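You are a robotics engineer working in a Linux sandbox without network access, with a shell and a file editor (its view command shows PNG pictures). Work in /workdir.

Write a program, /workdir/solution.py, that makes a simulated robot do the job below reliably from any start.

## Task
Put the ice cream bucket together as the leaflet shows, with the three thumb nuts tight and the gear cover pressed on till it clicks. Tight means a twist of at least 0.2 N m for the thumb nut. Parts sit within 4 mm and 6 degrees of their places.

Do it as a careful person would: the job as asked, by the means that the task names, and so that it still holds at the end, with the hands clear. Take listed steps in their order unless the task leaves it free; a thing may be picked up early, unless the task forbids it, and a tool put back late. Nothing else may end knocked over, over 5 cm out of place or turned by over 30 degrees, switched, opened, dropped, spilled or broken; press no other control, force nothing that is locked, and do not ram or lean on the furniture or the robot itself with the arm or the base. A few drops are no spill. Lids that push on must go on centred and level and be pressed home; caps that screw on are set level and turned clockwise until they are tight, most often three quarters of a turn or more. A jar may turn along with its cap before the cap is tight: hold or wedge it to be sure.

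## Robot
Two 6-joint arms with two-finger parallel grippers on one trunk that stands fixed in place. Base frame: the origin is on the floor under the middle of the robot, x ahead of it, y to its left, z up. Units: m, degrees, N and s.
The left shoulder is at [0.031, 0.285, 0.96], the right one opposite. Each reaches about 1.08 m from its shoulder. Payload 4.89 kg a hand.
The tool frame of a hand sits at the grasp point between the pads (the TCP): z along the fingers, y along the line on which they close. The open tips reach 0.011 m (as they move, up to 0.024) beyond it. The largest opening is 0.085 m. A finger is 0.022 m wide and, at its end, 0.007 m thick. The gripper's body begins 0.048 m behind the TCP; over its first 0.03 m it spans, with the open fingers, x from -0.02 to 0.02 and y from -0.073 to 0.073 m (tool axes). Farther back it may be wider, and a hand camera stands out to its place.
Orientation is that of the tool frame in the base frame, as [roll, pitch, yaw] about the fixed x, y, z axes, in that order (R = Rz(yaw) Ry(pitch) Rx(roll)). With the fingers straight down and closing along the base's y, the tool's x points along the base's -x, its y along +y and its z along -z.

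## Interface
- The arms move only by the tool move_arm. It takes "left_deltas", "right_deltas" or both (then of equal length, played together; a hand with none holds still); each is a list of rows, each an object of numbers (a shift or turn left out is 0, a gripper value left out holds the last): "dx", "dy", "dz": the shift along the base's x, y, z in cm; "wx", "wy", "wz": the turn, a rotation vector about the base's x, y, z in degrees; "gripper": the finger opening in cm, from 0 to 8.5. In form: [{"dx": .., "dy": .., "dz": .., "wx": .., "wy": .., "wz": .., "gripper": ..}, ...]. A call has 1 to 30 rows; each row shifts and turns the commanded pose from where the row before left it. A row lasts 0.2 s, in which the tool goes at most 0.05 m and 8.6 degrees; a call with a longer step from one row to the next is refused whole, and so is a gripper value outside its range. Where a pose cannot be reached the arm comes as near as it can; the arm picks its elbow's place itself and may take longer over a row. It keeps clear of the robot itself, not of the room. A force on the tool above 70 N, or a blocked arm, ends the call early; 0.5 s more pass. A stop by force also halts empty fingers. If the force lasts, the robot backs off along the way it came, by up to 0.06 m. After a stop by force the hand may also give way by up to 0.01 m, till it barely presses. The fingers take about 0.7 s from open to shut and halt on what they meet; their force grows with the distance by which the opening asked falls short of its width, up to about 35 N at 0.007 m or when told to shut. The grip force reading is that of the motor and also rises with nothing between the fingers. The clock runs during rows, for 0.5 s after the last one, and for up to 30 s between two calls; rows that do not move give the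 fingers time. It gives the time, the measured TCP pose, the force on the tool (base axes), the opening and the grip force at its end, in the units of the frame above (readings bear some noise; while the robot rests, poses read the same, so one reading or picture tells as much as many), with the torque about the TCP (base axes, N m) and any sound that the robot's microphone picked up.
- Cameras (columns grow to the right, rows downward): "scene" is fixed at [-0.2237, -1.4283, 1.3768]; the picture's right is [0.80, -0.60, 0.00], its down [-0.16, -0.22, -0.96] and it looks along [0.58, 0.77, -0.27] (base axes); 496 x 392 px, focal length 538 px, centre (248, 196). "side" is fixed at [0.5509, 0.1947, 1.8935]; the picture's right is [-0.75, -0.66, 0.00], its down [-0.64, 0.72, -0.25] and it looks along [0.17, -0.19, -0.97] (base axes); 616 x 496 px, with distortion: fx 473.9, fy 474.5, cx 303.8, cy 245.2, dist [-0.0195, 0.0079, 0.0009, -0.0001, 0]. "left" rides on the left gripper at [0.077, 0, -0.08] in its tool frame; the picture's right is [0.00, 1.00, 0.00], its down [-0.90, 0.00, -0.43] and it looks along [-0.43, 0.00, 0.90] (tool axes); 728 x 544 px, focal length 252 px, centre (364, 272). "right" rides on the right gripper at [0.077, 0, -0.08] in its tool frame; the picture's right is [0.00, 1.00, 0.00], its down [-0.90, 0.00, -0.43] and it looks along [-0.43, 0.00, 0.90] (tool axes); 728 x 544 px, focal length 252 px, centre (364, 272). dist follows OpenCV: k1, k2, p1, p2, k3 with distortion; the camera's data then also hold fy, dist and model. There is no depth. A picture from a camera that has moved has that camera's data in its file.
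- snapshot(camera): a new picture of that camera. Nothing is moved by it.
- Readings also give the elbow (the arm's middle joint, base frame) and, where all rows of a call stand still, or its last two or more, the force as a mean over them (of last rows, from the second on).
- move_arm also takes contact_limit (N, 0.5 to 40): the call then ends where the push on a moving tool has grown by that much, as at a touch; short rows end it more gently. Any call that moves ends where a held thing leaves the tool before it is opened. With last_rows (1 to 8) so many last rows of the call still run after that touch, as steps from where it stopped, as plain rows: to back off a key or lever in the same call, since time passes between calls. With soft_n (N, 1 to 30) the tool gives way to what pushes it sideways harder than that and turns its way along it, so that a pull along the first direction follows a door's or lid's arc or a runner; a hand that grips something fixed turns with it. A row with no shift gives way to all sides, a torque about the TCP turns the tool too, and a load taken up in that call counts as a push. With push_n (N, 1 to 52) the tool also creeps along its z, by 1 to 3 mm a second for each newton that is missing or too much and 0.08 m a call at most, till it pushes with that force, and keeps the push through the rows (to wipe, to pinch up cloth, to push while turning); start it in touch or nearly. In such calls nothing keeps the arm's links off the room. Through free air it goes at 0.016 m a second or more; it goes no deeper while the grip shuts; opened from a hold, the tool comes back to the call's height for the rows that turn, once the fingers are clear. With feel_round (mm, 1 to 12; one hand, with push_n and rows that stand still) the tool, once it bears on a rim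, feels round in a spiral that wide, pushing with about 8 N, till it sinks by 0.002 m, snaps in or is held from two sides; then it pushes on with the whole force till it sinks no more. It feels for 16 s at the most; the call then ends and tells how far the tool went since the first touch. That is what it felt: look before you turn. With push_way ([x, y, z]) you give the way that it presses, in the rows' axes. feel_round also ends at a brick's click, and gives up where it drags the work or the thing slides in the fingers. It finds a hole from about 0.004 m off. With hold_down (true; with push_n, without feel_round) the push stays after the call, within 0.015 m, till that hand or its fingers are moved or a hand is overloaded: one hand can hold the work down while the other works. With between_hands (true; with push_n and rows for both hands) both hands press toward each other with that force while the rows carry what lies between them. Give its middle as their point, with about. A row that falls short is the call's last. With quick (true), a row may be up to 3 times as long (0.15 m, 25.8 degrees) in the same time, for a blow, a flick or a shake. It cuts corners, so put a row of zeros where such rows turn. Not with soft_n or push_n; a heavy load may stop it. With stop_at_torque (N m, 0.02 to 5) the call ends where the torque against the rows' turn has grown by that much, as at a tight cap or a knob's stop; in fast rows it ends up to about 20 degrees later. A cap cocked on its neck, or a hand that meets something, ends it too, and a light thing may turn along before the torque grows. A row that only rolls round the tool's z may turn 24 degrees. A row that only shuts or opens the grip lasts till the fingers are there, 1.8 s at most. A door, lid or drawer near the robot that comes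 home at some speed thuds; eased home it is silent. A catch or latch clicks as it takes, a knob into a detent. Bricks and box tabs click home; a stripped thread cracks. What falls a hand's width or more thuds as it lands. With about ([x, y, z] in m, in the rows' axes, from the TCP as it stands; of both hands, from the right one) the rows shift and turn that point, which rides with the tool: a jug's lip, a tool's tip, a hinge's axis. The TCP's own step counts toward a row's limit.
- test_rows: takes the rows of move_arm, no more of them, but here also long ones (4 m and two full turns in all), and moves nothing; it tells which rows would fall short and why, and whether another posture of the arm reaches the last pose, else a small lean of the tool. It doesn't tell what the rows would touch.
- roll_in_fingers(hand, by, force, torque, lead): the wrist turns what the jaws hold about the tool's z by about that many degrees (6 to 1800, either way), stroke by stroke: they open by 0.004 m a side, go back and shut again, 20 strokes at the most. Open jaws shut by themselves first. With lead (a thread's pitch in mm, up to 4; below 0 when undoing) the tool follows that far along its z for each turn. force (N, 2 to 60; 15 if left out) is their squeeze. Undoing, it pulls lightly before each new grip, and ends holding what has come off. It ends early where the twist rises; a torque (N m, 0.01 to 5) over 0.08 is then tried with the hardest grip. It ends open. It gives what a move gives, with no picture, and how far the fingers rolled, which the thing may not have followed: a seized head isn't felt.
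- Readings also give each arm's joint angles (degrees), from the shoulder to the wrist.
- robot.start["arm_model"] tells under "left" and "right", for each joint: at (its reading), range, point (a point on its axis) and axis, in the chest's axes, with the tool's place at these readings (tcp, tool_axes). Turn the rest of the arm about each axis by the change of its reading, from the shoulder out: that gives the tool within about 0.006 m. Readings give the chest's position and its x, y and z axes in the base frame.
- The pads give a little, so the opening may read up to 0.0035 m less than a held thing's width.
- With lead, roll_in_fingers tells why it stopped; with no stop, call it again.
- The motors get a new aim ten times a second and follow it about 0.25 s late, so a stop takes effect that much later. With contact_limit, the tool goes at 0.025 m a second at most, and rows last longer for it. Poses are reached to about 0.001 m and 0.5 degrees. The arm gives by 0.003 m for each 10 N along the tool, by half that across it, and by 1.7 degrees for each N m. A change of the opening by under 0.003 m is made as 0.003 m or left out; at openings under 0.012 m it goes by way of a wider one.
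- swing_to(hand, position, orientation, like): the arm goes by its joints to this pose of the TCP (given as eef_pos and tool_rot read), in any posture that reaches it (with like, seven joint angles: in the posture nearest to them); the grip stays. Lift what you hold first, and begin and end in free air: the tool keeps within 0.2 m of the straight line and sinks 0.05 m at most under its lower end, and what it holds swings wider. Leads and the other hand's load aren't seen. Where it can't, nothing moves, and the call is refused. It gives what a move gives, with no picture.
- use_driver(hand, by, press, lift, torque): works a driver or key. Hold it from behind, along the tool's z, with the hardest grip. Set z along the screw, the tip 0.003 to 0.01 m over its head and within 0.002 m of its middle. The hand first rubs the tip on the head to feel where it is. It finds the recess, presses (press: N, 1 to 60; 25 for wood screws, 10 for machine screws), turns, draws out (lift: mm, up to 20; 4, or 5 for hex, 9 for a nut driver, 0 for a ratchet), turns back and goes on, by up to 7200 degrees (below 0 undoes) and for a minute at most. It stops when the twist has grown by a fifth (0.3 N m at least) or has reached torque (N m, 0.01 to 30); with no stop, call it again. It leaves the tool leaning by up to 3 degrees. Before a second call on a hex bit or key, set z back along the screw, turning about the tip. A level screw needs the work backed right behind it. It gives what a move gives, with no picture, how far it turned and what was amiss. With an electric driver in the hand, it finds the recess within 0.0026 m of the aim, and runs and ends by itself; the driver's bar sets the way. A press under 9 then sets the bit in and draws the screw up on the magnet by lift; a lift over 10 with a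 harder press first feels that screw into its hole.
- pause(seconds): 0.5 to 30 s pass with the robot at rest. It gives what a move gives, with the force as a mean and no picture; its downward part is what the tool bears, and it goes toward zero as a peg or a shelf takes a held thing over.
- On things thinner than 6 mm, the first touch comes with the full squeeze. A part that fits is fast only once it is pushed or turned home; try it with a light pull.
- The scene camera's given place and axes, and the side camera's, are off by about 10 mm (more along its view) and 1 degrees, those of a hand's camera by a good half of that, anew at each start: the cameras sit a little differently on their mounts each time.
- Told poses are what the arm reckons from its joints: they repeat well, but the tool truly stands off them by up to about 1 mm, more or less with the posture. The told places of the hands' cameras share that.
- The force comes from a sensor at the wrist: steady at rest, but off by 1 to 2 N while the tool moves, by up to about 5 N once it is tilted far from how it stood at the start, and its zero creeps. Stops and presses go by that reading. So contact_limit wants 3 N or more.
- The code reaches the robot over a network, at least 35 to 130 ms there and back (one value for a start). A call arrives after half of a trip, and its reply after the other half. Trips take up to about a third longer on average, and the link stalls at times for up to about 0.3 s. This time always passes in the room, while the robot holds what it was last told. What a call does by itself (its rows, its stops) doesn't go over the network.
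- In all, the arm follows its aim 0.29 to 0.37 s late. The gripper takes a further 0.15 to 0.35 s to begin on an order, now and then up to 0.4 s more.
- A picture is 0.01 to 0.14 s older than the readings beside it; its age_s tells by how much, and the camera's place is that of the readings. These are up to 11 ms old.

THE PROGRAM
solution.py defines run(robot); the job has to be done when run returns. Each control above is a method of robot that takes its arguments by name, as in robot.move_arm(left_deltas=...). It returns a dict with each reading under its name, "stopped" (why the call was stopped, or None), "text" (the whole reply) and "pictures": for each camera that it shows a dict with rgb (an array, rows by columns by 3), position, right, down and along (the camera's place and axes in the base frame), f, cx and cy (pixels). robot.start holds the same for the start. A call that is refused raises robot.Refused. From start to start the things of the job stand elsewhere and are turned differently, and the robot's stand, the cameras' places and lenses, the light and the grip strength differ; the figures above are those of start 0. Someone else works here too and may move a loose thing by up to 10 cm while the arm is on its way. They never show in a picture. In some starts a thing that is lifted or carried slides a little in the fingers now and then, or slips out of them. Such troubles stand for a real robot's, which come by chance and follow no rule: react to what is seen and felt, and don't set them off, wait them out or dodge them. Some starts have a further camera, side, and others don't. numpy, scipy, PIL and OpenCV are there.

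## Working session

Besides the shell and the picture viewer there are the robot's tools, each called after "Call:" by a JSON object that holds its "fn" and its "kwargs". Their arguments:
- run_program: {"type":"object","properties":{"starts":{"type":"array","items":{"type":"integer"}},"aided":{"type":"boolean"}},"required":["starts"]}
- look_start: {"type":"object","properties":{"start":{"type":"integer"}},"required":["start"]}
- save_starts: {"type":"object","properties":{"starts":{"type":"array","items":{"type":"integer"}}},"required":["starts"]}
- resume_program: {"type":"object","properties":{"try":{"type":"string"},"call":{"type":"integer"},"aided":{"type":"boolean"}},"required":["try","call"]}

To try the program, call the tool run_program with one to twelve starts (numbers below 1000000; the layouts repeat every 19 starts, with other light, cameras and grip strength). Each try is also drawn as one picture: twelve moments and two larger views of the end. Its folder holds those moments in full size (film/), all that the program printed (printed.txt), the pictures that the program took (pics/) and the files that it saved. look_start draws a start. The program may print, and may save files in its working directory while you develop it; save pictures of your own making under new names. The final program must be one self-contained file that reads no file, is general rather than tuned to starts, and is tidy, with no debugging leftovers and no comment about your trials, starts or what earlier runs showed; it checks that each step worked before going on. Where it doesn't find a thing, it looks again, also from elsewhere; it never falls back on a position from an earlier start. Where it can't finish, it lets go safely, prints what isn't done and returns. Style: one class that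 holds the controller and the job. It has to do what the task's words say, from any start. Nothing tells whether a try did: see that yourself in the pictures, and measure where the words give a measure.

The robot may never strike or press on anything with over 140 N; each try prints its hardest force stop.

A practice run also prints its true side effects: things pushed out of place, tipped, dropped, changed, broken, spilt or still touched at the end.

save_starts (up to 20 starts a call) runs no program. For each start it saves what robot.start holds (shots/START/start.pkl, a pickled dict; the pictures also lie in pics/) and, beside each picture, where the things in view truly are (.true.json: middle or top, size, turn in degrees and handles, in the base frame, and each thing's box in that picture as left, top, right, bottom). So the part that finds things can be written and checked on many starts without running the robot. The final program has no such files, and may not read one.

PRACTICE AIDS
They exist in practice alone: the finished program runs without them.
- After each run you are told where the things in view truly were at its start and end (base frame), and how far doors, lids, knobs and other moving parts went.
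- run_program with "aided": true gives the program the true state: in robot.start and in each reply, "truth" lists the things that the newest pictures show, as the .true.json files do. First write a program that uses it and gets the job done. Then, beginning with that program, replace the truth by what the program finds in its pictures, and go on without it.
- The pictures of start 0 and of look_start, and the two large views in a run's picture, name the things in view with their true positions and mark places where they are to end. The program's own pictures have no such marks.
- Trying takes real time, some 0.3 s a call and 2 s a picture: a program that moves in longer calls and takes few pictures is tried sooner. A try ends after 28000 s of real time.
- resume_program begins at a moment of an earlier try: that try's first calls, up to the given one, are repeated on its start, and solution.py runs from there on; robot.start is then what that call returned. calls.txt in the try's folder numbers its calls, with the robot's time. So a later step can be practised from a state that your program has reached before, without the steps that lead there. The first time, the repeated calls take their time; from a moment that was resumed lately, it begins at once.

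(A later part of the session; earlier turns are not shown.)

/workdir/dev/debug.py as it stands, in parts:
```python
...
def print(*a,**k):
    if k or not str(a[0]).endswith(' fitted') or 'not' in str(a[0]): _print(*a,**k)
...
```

Call:
{"fn": "run_program", "kwargs": {"starts": [148,149,150,151,152,153,154,155,156,157,158,159]}}

```text
start 148: the program ran to its end; ended at 1369 s after 461 calls; force stops 0; side effects: none; picture: runs/026_start148/film.png
truly, at the start (base frame, m): ice cream bucket middle [0.879, 0.01, 0.827], turned 93.0 degrees; cream can middle [0.953, -0.188, 0.797], turned -109.0 degrees; dasher middle [0.814, -0.253, 0.822], turned -154.0 degrees; can lid middle [0.975, -0.342, 0.754], turned 13.0 degrees; gear frame middle [0.888, 0.35, 0.763], turned -86.0 degrees; crown gear middle [0.686, 0.093, 0.751], turned -76.0 degrees; bucket crank middle [0.696, -0.236, 0.802], turned -84.0 degrees; gear cover middle [0.833, -0.385, 0.773], turned -32.0 degrees; thumb nut middle [0.706, -0.098, 0.748], turned 108.0 degrees; thumb nut middle [0.905, 0.527, 0.748], turned 110.0 degrees; thumb nut middle [0.708, 0.17, 0.748], turned -136.0 degrees; crank rest middle [0.693, -0.205, 0.792], turned -84.0 degrees
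truly, at the end (base frame, m): ice cream bucket middle [0.746, 0.125, 0.827], turned 96.0 degrees; cream can middle [0.745, 0.136, 0.813], turned -89.0 degrees; dasher middle [0.745, 0.136, 0.842], turned -84.0 degrees; can lid middle [0.745, 0.136, 0.875], turned 49.0 degrees; gear frame middle [0.746, 0.132, 0.915], turned 95.0 degrees; crown gear middle [0.745, 0.137, 0.915], turned -85.0 degrees; bucket crank middle [0.737, 0.239, 0.896], turned 95.0 degrees; gear cover middle [0.746, 0.138, 0.937], turned 95.0 degrees; thumb nut middle [0.756, 0.025, 0.912], turned 12.0 degrees; thumb nut middle [0.851, 0.177, 0.912], turned 54.0 degrees; thumb nut middle [0.634, 0.156, 0.912], turned 56.0 degrees
can fitted
dasher fitted
lid fitted
the frame does not lie as it did; trying again
frame fitted
nut fitted
nut fitted
nut fitted
gear fitted
crank fitted
cover fitted

start 149: the program ran to its end; ended at 1371 s after 375 calls; force stops 0; side effects: none; picture: runs/026_start149/film.png
truly, at the start (base frame, m): ice cream bucket middle [0.841, -0.069, 0.827], turned -87.0 degrees; cream can middle [0.999, -0.276, 0.797], turned -46.0 degrees; dasher middle [0.784, -0.28, 0.822], turned -154.0 degrees; can lid middle [0.828, -0.558, 0.754], turned -76.0 degrees; gear frame middle [0.878, 0.213, 0.763], turned -91.0 degrees; crown gear middle [0.725, 0.429, 0.751], turned -150.0 degrees; bucket crank middle [0.657, -0.239, 0.766], turned 99.0 degrees; gear cover middle [0.825, -0.427, 0.773], turned -91.0 degrees; thumb nut middle [0.651, 0.077, 0.748], turned -148.0 degrees; thumb nut middle [0.706, 0.126, 0.748], turned -170.0 degrees; thumb nut middle [0.693, 0.247, 0.748], turned -87.0 degrees; crank rest middle [0.703, -0.411, 0.792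], turned -90.0 degrees
truly, at the end (base frame, m): ice cream bucket middle [0.725, -0.032, 0.827], turned -88.0 degrees; cream can middle [0.725, -0.044, 0.813], turned -29.0 degrees; dasher middle [0.725, -0.044, 0.842], turned -88.0 degrees; can lid middle [0.725, -0.044, 0.875], turned -45.0 degrees; gear frame middle [0.725, -0.038, 0.915], turned -88.0 degrees; crown gear middle [0.724, -0.044, 0.915], turned 168.0 degrees; bucket crank middle [0.728, -0.147, 0.896], turned -88.0 degrees; gear cover middle [0.725, -0.044, 0.937], turned -89.0 degrees; thumb nut middle [0.617, -0.077, 0.912], turned 164.0 degrees; thumb nut middle [0.835, -0.069, 0.912], turned 178.0 degrees; thumb nut middle [0.721, 0.069, 0.912], turned -132.0 degrees; crank rest middle [0.703, -0.411, 0.792], turned -90.0 degrees
can fitted
dasher fitted
lid fitted
frame fitted
nut fitted
nut fitted
nut fitted
gear fitted
crank fitted
cover fitted

start 150: the program ran to its end; ended at 1409 s after 495 calls; force stops 0; side effects: none; picture: runs/026_start150/film.png
truly, at the start (base frame, m): ice cream bucket middle [0.784, -0.03, 0.827], turned -8.0 degrees; cream can middle [1.006, -0.236, 0.797], turned 35.0 degrees; dasher middle [0.814, -0.301, 0.822], turned -102.0 degrees; can lid middle [0.963, -0.41, 0.754], turned -24.0 degrees; gear frame middle [0.842, 0.283, 0.763], turned 103.0 degrees; crown gear middle [0.643, 0.22, 0.751], turned -41.0 degrees; bucket crank middle [0.656, -0.399, 0.802], turned -72.0 degrees; gear cover middle [0.779, -0.418, 0.773], turned 62.0 degrees; thumb nut middle [0.701, -0.269, 0.748], turned -145.0 degrees; thumb nut middle [0.613, 0.014, 0.748], turned -138.0 degrees; thumb nut middle [0.608, 0.293, 0.748], turned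 -44.0 degrees; crank rest middle [0.646, -0.37, 0.792], turned -72.0 degrees
truly, at the end (base frame, m): ice cream bucket middle [0.705, -0.01, 0.827], turned -9.0 degrees; cream can middle [0.717, -0.012, 0.813], turned 54.0 degrees; dasher middle [0.718, -0.012, 0.842], turned -9.0 degrees; can lid middle [0.717, -0.012, 0.875], turned 11.0 degrees; gear frame middle [0.713, -0.011, 0.915], turned -10.0 degrees; crown gear middle [0.718, -0.012, 0.915], turned -66.0 degrees; bucket crank middle [0.82, -0.029, 0.896], turned -10.0 degrees; gear cover middle [0.718, -0.012, 0.937], turned -9.0 degrees; thumb nut middle [0.728, -0.125, 0.912], turned -159.0 degrees; thumb nut middle [0.606, 0.006, 0.912], turned 114.0 degrees; thumb nut middle [0.764, 0.091, 0.912], turned 82.0 degrees; crank rest middle [0.646, -0.37, 0.792], turned -72.0 degrees
the nut slipped out of the fingers; trying again
can fitted
dasher fitted
lid fitted
the frame slipped out of the fingers; trying again
the frame does not sit right; trying again
frame fitted
the nut slipped out of the fingers; trying again
nut fitted
the nut is not where it was; trying again
nut fitted
nut fitted
gear fitted
crank fitted
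cover fitted

start 151: the program ran to its end; ended at 1207 s after 360 calls; force stops 0; side effects: none; picture: runs/026_start151/film.png
truly, at the start (base frame, m): ice cream bucket middle [0.836, -0.089, 0.827], turned -100.0 degrees; cream can middle [1.017, -0.325, 0.797], turned 22.0 degrees; dasher middle [0.876, -0.33, 0.822], turned -154.0 degrees; can lid middle [0.964, -0.5, 0.754], turned -53.0 degrees; gear frame middle [0.846, 0.286, 0.763], turned -2.0 degrees; crown gear middle [0.662, 0.414, 0.751], turned 144.0 degrees; bucket crank middle [0.645, -0.484, 0.802], turned -113.0 degrees; gear cover middle [0.802, -0.489, 0.773], turned 119.0 degrees; thumb nut middle [0.646, 0.284, 0.748], turned 113.0 degrees; thumb nut middle [0.779, 0.108, 0.748], turned -36.0 degrees; thumb nut middle [0.71, 0.114, 0.748], turned 84.0 degrees; crank rest middle [0.658, -0.455, 0.792], turned -113.0 degrees
truly, at the end (base frame, m): ice cream bucket middle [0.741, -0.045, 0.827], turned -97.0 degrees; cream can middle [0.74, -0.058, 0.813], turned 45.0 degrees; dasher middle [0.741, -0.057, 0.843], turned -97.0 degrees; can lid middle [0.74, -0.057, 0.875], turned -16.0 degrees; gear frame middle [0.742, -0.051, 0.915], turned -97.0 degrees; crown gear middle [0.741, -0.056, 0.915], turned 107.0 degrees; bucket crank middle [0.727, -0.158, 0.896], turned -98.0 degrees; gear cover middle [0.741, -0.057, 0.937], turned -97.0 degrees; thumb nut middle [0.628, -0.072, 0.912], turned 59.0 degrees; thumb nut middle [0.844, -0.1, 0.912], turned -11.0 degrees; thumb nut middle [0.754, 0.055, 0.912], turned 66.0 degrees; crank rest middle [0.658, -0.455, 0.792], turned -113.0 degrees
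can fitted
dasher fitted
lid fitted
frame fitted
nut fitted
nut fitted
nut fitted
gear fitted
crank fitted
cover fitted

start 152: the program ran to its end; ended at 1370 s after 414 calls; force stops 0; side effects: none; picture: runs/026_start152/film.png
truly, at the start (base frame, m): ice cream bucket middle [0.802, -0.027, 0.827], turned -86.0 degrees; cream can middle [0.972, -0.258, 0.797], turned 86.0 degrees; dasher middle [0.814, -0.256, 0.822], turned -167.0 degrees; can lid middle [1.03, -0.455, 0.754], turned -57.0 degrees; gear frame middle [0.855, 0.244, 0.763], turned -92.0 degrees; crown gear middle [0.649, 0.295, 0.751], turned -29.0 degrees; bucket crank middle [0.663, -0.405, 0.802], turned -100.0 degrees; gear cover middle [0.787, -0.459, 0.773], turned -41.0 degrees; thumb nut middle [0.633, 0.027, 0.748], turned 9.0 degrees; thumb nut middle [0.634, 0.111, 0.748], turned 32.0 degrees; thumb nut middle [0.641, 0.426, 0.748], turned 74.0 degrees; crank rest middle [0.668, -0.374, 0.792], turned -100.0 degrees
truly, at the end (base frame, m): ice cream bucket middle [0.682, -0.12, 0.827], turned -85.0 degrees; cream can middle [0.683, -0.131, 0.813], turned 120.0 degrees; dasher middle [0.684, -0.132, 0.842], turned -85.0 degrees; can lid middle [0.683, -0.132, 0.875], turned -37.0 degrees; gear frame middle [0.683, -0.127, 0.915], turned -85.0 degrees; crown gear middle [0.684, -0.133, 0.915], turned -69.0 degrees; bucket crank middle [0.693, -0.233, 0.896], turned -85.0 degrees; gear cover middle [0.684, -0.132, 0.937], turned -85.0 degrees; thumb nut middle [0.794, -0.151, 0.912], turned 65.0 degrees; thumb nut middle [0.673, -0.019, 0.912], turned -23.0 degrees; thumb nut middle [0.577, -0.171, 0.912], turned -11.0 degrees; crank rest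 middle [0.67, -0.374, 0.792], turned -100.0 degrees
can fitted
dasher fitted
lid fitted
frame fitted
nut fitted
nut fitted
nut fitted
gear fitted
the crank does not sit right; trying again
crank fitted
cover fitted

start 153: the program ran to its end; ended at 1183 s after 397 calls; force stops 0; side effects: none; picture: runs/026_start153/film.png
truly, at the start (base frame, m): ice cream bucket middle [0.801, -0.056, 0.827], turned -179.0 degrees; cream can middle [1.063, -0.201, 0.797], turned 156.0 degrees; dasher middle [0.839, -0.302, 0.822], turned -145.0 degrees; can lid middle [0.869, -0.465, 0.754], turned 166.0 degrees; gear frame middle [0.856, 0.214, 0.763], turned -92.0 degrees; crown gear middle [0.668, 0.368, 0.751], turned -53.0 degrees; bucket crank middle [0.631, -0.427, 0.802], turned -96.0 degrees; gear cover middle [0.605, -0.178, 0.773], turned -19.0 degrees; thumb nut middle [0.824, 0.455, 0.748], turned -174.0 degrees; thumb nut middle [0.652, 0.176, 0.748], turned -38.0 degrees; thumb nut middle [0.604, 0.021, 0.748], turned -19.0 degrees; crank rest middle [0.634, -0.395, 0.792], turned -96.0 degrees
truly, at the end (base frame, m): ice cream bucket middle [0.704, -0.016, 0.827], turned -180.0 degrees; cream can middle [0.693, -0.016, 0.813], turned 174.0 degrees; dasher middle [0.693, -0.016, 0.842], turned -180.0 degrees; can lid middle [0.693, -0.016, 0.875], turned -163.0 degrees; gear frame middle [0.697, -0.016, 0.915], turned -180.0 degrees; crown gear middle [0.692, -0.016, 0.915], turned -80.0 degrees; bucket crank middle [0.59, -0.017, 0.896], turned -180.0 degrees; gear cover middle [0.692, -0.016, 0.937], turned 179.0 degrees; thumb nut middle [0.662, 0.093, 0.912], turned 123.0 degrees; thumb nut middle [0.664, -0.125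, 0.912], turned -114.0 degrees; thumb nut middle [0.805, -0.015, 0.912], turned -47.0 degrees; crank rest middle [0.634, -0.395, 0.792], turned -96.0 degrees
can fitted
dasher fitted
lid fitted
frame fitted
nut fitted
nut fitted
nut fitted
gear fitted
crank fitted
cover fitted

start 154: the program ran to its end; ended at 1310 s after 453 calls; force stops 0; side effects: none; picture: runs/026_start154/film.png
truly, at the start (base frame, m): ice cream bucket middle [0.724, -0.104, 0.827], turned -94.0 degrees; cream can middle [0.953, -0.277, 0.797], turned 33.0 degrees; dasher middle [0.779, -0.322, 0.822], turned -146.0 degrees; can lid middle [0.987, -0.469, 0.754], turned -100.0 degrees; gear frame middle [0.831, 0.21, 0.763], turned 0.0 degrees; crown gear middle [0.636, 0.424, 0.751], turned -76.0 degrees; bucket crank middle [0.639, -0.418, 0.802], turned -91.0 degrees; gear cover middle [0.75, -0.491, 0.773], turned -43.0 degrees; thumb nut middle [0.618, 0.211, 0.748], turned 128.0 degrees; thumb nut middle [0.719, 0.048, 0.748], turned -174.0 degrees; thumb nut middle [0.823, 0.375, 0.748], turned 123.0 degrees; crank rest middle [0.64, -0.387, 0.792], turned -91.0 degrees
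truly, at the end (base frame, m): ice cream bucket middle [0.692, -0.101, 0.827], turned -97.0 degrees; cream can middle [0.69, -0.114, 0.813], turned 42.0 degrees; dasher middle [0.691, -0.114, 0.843], turned -97.0 degrees; can lid middle [0.691, -0.115, 0.875], turned -78.0 degrees; gear frame middle [0.691, -0.11, 0.915], turned -97.0 degrees; crown gear middle [0.691, -0.115, 0.915], turned -133.0 degrees; bucket crank middle [0.678, -0.216, 0.896], turned -97.0 degrees; gear cover middle [0.691, -0.115, 0.937], turned -97.0 degrees; thumb nut middle [0.704, -0.001, 0.912], turned 76.0 degrees; thumb nut middle [0.796, -0.155, 0.912], turned 148.0 degrees; thumb nut middle [0.579, -0.129, 0.912], turned 55.0 degrees; crank rest middle [0.639, -0.387, 0.792], turned -90.0 degrees
can fitted
dasher fitted
lid fitted
the frame slipped out of the fingers; trying again
the frame does not sit right; trying again
frame fitted
nut fitted
nut fitted
nut fitted
gear fitted
crank fitted
cover fitted

start 155: the program ran to its end; ended at 1242 s after 403 calls; force stops 0; side effects: none; picture: runs/026_start155/film.png
truly, at the start (base frame, m): ice cream bucket middle [0.77, -0.097, 0.827], turned -28.0 degrees; cream can middle [1.056, -0.253, 0.797], turned 118.0 degrees; dasher middle [1.026, -0.104, 0.822], turned -92.0 degrees; can lid middle [0.923, -0.47, 0.754], turned 105.0 degrees; gear frame middle [0.915, 0.258, 0.763], turned -93.0 degrees; crown gear middle [0.718, 0.353, 0.751], turned -148.0 degrees; bucket crank middle [0.792, -0.38, 0.766], turned -88.0 degrees; gear cover middle [0.75, -0.577, 0.773], turned -42.0 degrees; thumb nut middle [0.752, 0.136, 0.748], turned 81.0 degrees; thumb nut middle [0.706, 0.189, 0.748], turned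 17.0 degrees; thumb nut middle [0.657, 0.19, 0.748], turned -172.0 degrees
truly, at the end (base frame, m): ice cream bucket middle [0.711, -0.076, 0.827], turned -26.0 degrees; cream can middle [0.72, -0.081, 0.813], turned 139.0 degrees; dasher middle [0.721, -0.081, 0.843], turned -26.0 degrees; can lid middle [0.721, -0.082, 0.875], turned 139.0 degrees; gear frame middle [0.717, -0.079, 0.915], turned -25.0 degrees; crown gear middle [0.722, -0.081, 0.915], turned -173.0 degrees; bucket crank middle [0.814, -0.125, 0.896], turned -25.0 degrees; gear cover middle [0.722, -0.082, 0.937], turned -25.0 degrees; thumb nut middle [0.795, 0.004, 0.912], turned 55.0 degrees; thumb nut middle [0.701, -0.193, 0.912], turned -40.0 degrees; thumb nut middle [0.62, -0.033, 0.912], turned 145.0 degrees; crank rest middle [0.703, -0.411, 0.792], turned -90.0 degrees
the can does not lie as it did; trying again
can fitted
dasher fitted
lid fitted
frame fitted
nut fitted
nut fitted
nut fitted
gear fitted
crank fitted
cover fitted

start 156: the program ran to its end; ended at 1240 s after 401 calls; force stops 0; side effects: none; picture: runs/026_start156/film.png
truly, at the start (base frame, m): ice cream bucket middle [0.861, 0.031, 0.827], turned 176.0 degrees; cream can middle [1.127, -0.313, 0.797], turned -169.0 degrees; dasher middle [0.913, -0.191, 0.822], turned 0.0 degrees; can lid middle [0.843, -0.476, 0.754], turned -16.0 degrees; gear frame middle [0.823, 0.311, 0.763], turned -84.0 degrees; crown gear middle [0.679, 0.518, 0.751], turned -121.0 degrees; bucket crank middle [0.705, -0.279, 0.802], turned -111.0 degrees; gear cover middle [0.926, -0.294, 0.773], turned -167.0 degrees; thumb nut middle [0.698, 0.035, 0.748], turned -179.0 degrees; thumb nut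 middle [0.678, 0.095, 0.748], turned -45.0 degrees; thumb nut middle [0.659, -0.06, 0.748], turned -179.0 degrees; crank rest middle [0.716, -0.25, 0.792], turned -111.0 degrees
truly, at the end (base frame, m): ice cream bucket middle [0.746, -0.05, 0.827], turned 174.0 degrees; cream can middle [0.734, -0.05, 0.813], turned -135.0 degrees; dasher middle [0.735, -0.05, 0.842], turned -6.0 degrees; can lid middle [0.735, -0.05, 0.875], turned 23.0 degrees; gear frame middle [0.74, -0.051, 0.915], turned 174.0 degrees; crown gear middle [0.735, -0.05, 0.915], turned -172.0 degrees; bucket crank middle [0.632, -0.04, 0.896], turned 175.0 degrees; gear cover middle [0.735, -0.05, 0.937], turned 175.0 degrees; thumb nut middle [0.694, -0.155, 0.912], turned 153.0 degrees; thumb nut middle [0.716, 0.062, 0.912], turned -84.0 degrees; thumb nut middle [0.846, -0.06, 0.912], turned 139.0 degrees
can fitted
dasher fitted
lid fitted
frame fitted
nut fitted
nut fitted
nut fitted
gear fitted
crank fitted
cover fitted

start 157: the program ran to its end; ended at 1169 s after 366 calls; force stops 0; side effects: none; picture: runs/026_start157/film.png
truly, at the start (base frame, m): ice cream bucket middle [0.786, -0.09, 0.827], turned -146.0 degrees; cream can middle [1.093, -0.221, 0.797], turned 69.0 degrees; dasher middle [0.805, -0.321, 0.822], turned -82.0 degrees; can lid middle [0.945, -0.477, 0.754], turned -46.0 degrees; gear frame middle [0.879, 0.259, 0.763], turned -177.0 degrees; crown gear middle [0.701, 0.194, 0.751], turned -120.0 degrees; bucket crank middle [0.699, -0.444, 0.802], turned -86.0 degrees; gear cover middle [0.745, -0.591, 0.773], turned 179.0 degrees; thumb nut middle [0.703, 0.433, 0.748], turned 36.0 degrees; thumb nut middle [0.662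, 0.264, 0.748], turned -23.0 degrees; thumb nut middle [0.837, 0.428, 0.748], turned -120.0 degrees
truly, at the end (base frame, m): ice cream bucket middle [0.746, -0.033, 0.827], turned -146.0 degrees; cream can middle [0.735, -0.04, 0.813], turned 63.0 degrees; dasher middle [0.736, -0.039, 0.842], turned -146.0 degrees; can lid middle [0.735, -0.039, 0.875], turned -12.0 degrees; gear frame middle [0.74, -0.037, 0.915], turned -146.0 degrees; crown gear middle [0.736, -0.04, 0.915], turned -132.0 degrees; bucket crank middle [0.652, -0.098, 0.896], turned -146.0 degrees; gear cover middle [0.736, -0.04, 0.937], turned -146.0 degrees; thumb nut middle [0.65, 0.034, 0.912], turned 170.0 degrees; thumb nut middle [0.773, -0.146, 0.912], turned -96.0 degrees; thumb nut middle [0.829, 0.024, 0.912], turned -176.0 degrees; crank rest middle [0.698, -0.413, 0.792], turned -87.0 degrees
can fitted
dasher fitted
lid fitted
frame fitted
nut fitted
the nut slipped out of the fingers; trying again
nut fitted
nut fitted
gear fitted
crank fitted
cover fitted

start 158: the program ran to its end; ended at 1336 s after 496 calls; force stops 0; side effects: none; picture: runs/026_start158/film.png
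truly, at the start (base frame, m): ice cream bucket middle [0.847, -0.126, 0.827], turned -88.0 degrees; cream can middle [0.963, -0.351, 0.797], turned -81.0 degrees; dasher middle [0.721, -0.321, 0.822], turned 169.0 degrees; can lid middle [0.979, -0.546, 0.754], turned 114.0 degrees; gear frame middle [0.899, 0.147, 0.763], turned -11.0 degrees; crown gear middle [0.758, 0.36, 0.751], turned 54.0 degrees; bucket crank middle [0.68, -0.498, 0.802], turned -90.0 degrees; gear cover middle [0.79, -0.56, 0.773], turned 110.0 degrees; thumb nut middle [0.705, 0.029, 0.748], turned -88.0 degrees; thumb nut middle [0.664, -0.053, 0.748], turned 105.0 degrees; thumb nut middle [0.722, 0.173, 0.748], turned -117.0 degrees; crank rest middle [0.68, -0.467, 0.792], turned -90.0 degrees
truly, at the end (base frame, m): ice cream bucket middle [0.73, -0.051, 0.827], turned -91.0 degrees; cream can middle [0.73, -0.063, 0.813], turned -53.0 degrees; dasher middle [0.73, -0.064, 0.842], turned -91.0 degrees; can lid middle [0.73, -0.064, 0.875], turned 143.0 degrees; gear frame middle [0.73, -0.059, 0.915], turned -91.0 degrees; crown gear middle [0.73, -0.064, 0.915], turned 36.0 degrees; bucket crank middle [0.728, -0.168, 0.896], turned -91.0 degrees; gear cover middle [0.73, -0.064, 0.937], turned -91.0 degrees; thumb nut middle [0.839, -0.094, 0.912], turned -76.0 degrees; thumb nut middle [0.62, -0.091, 0.912], turned 88.0 degrees; thumb nut middle [0.732, 0.05, 0.912], turned -163.0 degrees; crank rest middle [0.681, -0.466, 0.792], turned -90.0 degrees
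can fitted
the dasher slipped out of the fingers; trying again
the dasher slipped out of the fingers; trying again
dasher fitted
lid fitted
frame fitted
nut fitted
nut fitted
nut fitted
the gear slipped out of the fingers; trying again
the gear slipped out of the fingers; trying again
gear fitted
crank fitted
the cover slipped out of the fingers; trying again
cover fitted

start 159: the program ran to its end; ended at 1233 s after 411 calls; force stops 0; side effects: none; picture: runs/026_start159/film.png
truly, at the start (base frame, m): ice cream bucket middle [0.817, -0.054, 0.827], turned 0.0 degrees; cream can middle [0.875, -0.344, 0.797], turned 86.0 degrees; dasher middle [0.741, -0.343, 0.822], turned -75.0 degrees; can lid middle [1.112, -0.413, 0.754], turned -95.0 degrees; gear frame middle [0.835, 0.247, 0.763], turned 74.0 degrees; crown gear middle [0.631, 0.24, 0.751], turned -113.0 degrees; bucket crank middle [0.982, -0.224, 0.766], turned 2.0 degrees; gear cover middle [0.789, -0.482, 0.773], turned 37.0 degrees; thumb nut middle [0.663, 0.023, 0.748], turned 173.0 degrees; thumb nut middle [0.648, 0.133, 0.748], turned -98.0 degrees; thumb nut middle [0.651, 0.362, 0.748], turned -122.0 degrees; crank rest middle [0.653, -0.461, 0.792], turned -90.0 degrees
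truly, at the end (base frame, m): ice cream bucket middle [0.678, -0.036, 0.827], turned -2.0 degrees; cream can middle [0.69, -0.035, 0.813], turned 116.0 degrees; dasher middle [0.69, -0.035, 0.842], turned -1.0 degrees; can lid middle [0.69, -0.035, 0.875], turned -67.0 degrees; gear frame middle [0.685, -0.035, 0.915], turned -2.0 degrees; crown gear middle [0.691, -0.034, 0.915], turned -131.0 degrees; bucket crank middle [0.793, -0.038, 0.896], turned -2.0 degrees; gear cover middle [0.69, -0.035, 0.937], turned -1.0 degrees; thumb nut middle [0.577, -0.033, 0.912], turned 126.0 degrees; thumb nut middle [0.722, 0.072, 0.912], turned -130.0 degrees; thumb nut middle [0.716, -0.146, 0.912], turned 162.0 degrees; crank rest middle [0.653, -0.461, 0.792], turned -90.0 degrees
can fitted
the dasher is not where it was; trying again
dasher fitted
lid fitted
frame fitted
nut fitted
nut fitted
nut fitted
gear fitted
crank fitted
cover fitted
```

```bash
cd /workdir; cmp solution.py dev/solution_v4.py && echo same; wc -l solution.py; python3 -c "import ast;ast.parse(open('solution.py').read());print('parses')"; ls runs | tail -15; ls runs/026_start159
```

```text
same
1895 solution.py
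parses
025_start145
025_start146
025_start147
026_start148
026_start149
026_start150
026_start151
026_start152
026_start153
026_start154
026_start155
026_start156
026_start157
026_start158
026_start159
calls.txt
film
film.png
pics
printed.txt
solution.py
```

View /workdir/runs/026_start159/film.png

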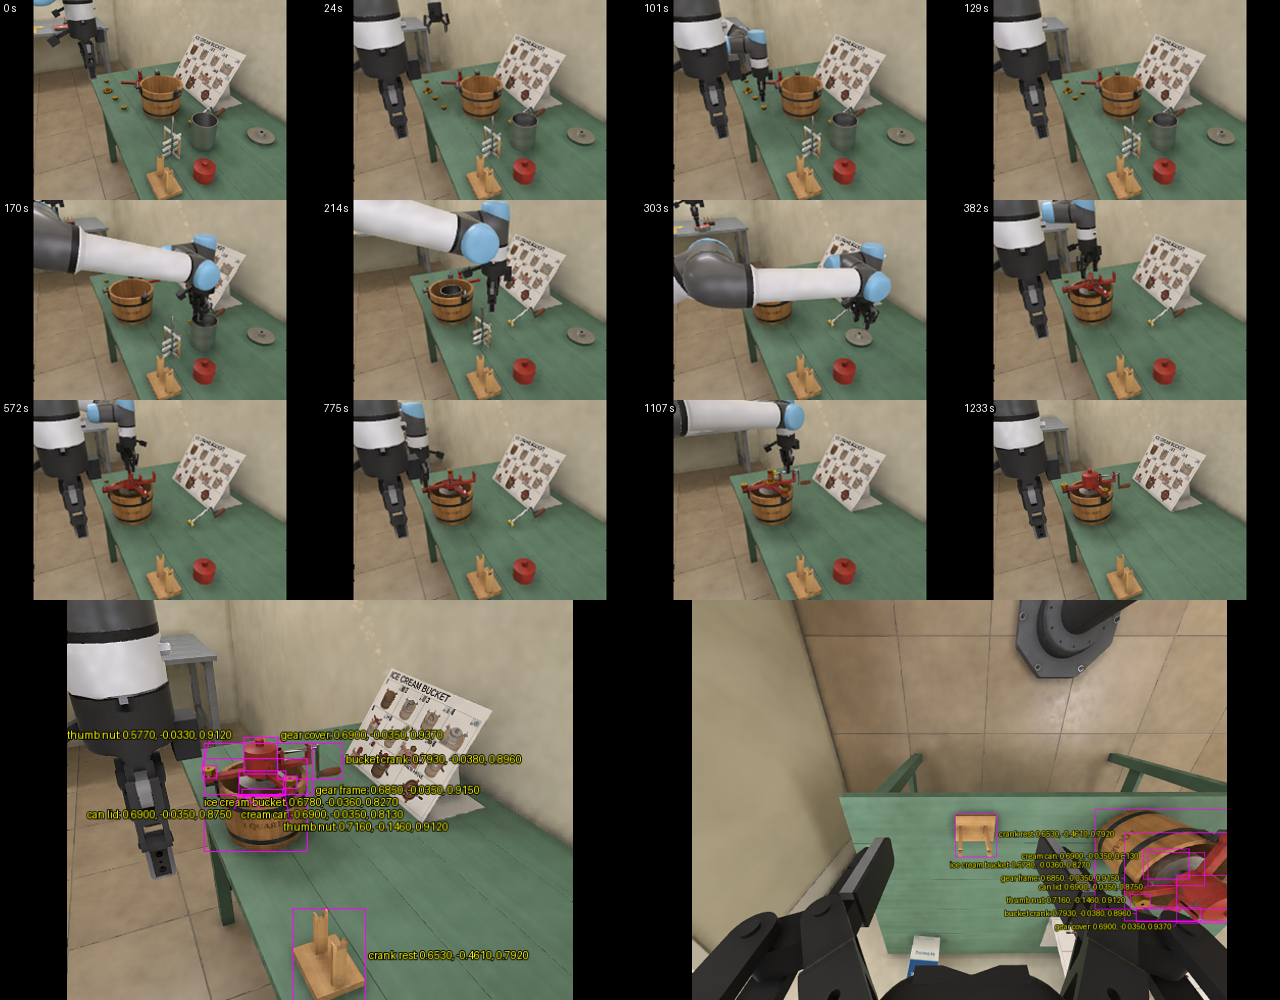

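```bash
cd /workdir; for s in 148 149 150 151 152 153 154 155 156 157 158 159; do echo "== $s  $(cmp runs/026_start$s/solution.py solution.py && echo same-program)"; tail -n 14 runs/026_start$s/printed.txt | cut -c1-170; done
```

```text
== 148  same-program
can fitted
dasher fitted
lid fitted
the frame does not lie as it did; trying again
frame fitted
nut fitted
nut fitted
nut fitted
gear fitted
crank fitted
cover fitted
== 149  same-program
can fitted
dasher fitted
lid fitted
frame fitted
nut fitted
nut fitted
nut fitted
gear fitted
crank fitted
cover fitted
== 150  same-program
can fitted
dasher fitted
lid fitted
the frame slipped out of the fingers; trying again
the frame does not sit right; trying again
frame fitted
the nut slipped out of the fingers; trying again
nut fitted
the nut is not where it was; trying again
nut fitted
nut fitted
gear fitted
crank fitted
cover fitted
== 151  same-program
can fitted
dasher fitted
lid fitted
frame fitted
nut fitted
nut fitted
nut fitted
gear fitted
crank fitted
cover fitted
== 152  same-program
can fitted
dasher fitted
lid fitted
frame fitted
nut fitted
nut fitted
nut fitted
gear fitted
the crank does not sit right; trying again
crank fitted
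cover fitted
== 153  same-program
can fitted
dasher fitted
lid fitted
frame fitted
nut fitted
nut fitted
nut fitted
gear fitted
crank fitted
cover fitted
== 154  same-program
can fitted
dasher fitted
lid fitted
the frame slipped out of the fingers; trying again
the frame does not sit right; trying again
frame fitted
nut fitted
nut fitted
nut fitted
gear fitted
crank fitted
cover fitted
== 155  same-program
the can does not lie as it did; trying again
can fitted
dasher fitted
lid fitted
frame fitted
nut fitted
nut fitted
nut fitted
gear fitted
crank fitted
cover fitted
== 156  same-program
can fitted
dasher fitted
lid fitted
frame fitted
nut fitted
nut fitted
nut fitted
gear fitted
crank fitted
cover fitted
== 157  same-program
can fitted
dasher fitted
lid fitted
frame fitted
nut fitted
the nut slipped out of the fingers; trying again
nut fitted
nut fitted
gear fitted
crank fitted
cover fitted
== 158  same-program
the dasher slipped out of the fingers; trying again
the dasher slipped out of the fingers; trying again
dasher fitted
lid fitted
frame fitted
nut fitted
nut fitted
nut fitted
the gear slipped out of the fingers; trying again
the gear slipped out of the fingers; trying again
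gear fitted
crank fitted
the cover slipped out of the fingers; trying again
cover fitted
== 159  same-program
can fitted
the dasher is not where it was; trying again
dasher fitted
lid fitted
frame fitted
nut fitted
nut fitted
nut fitted
gear fitted
crank fitted
cover fitted
```

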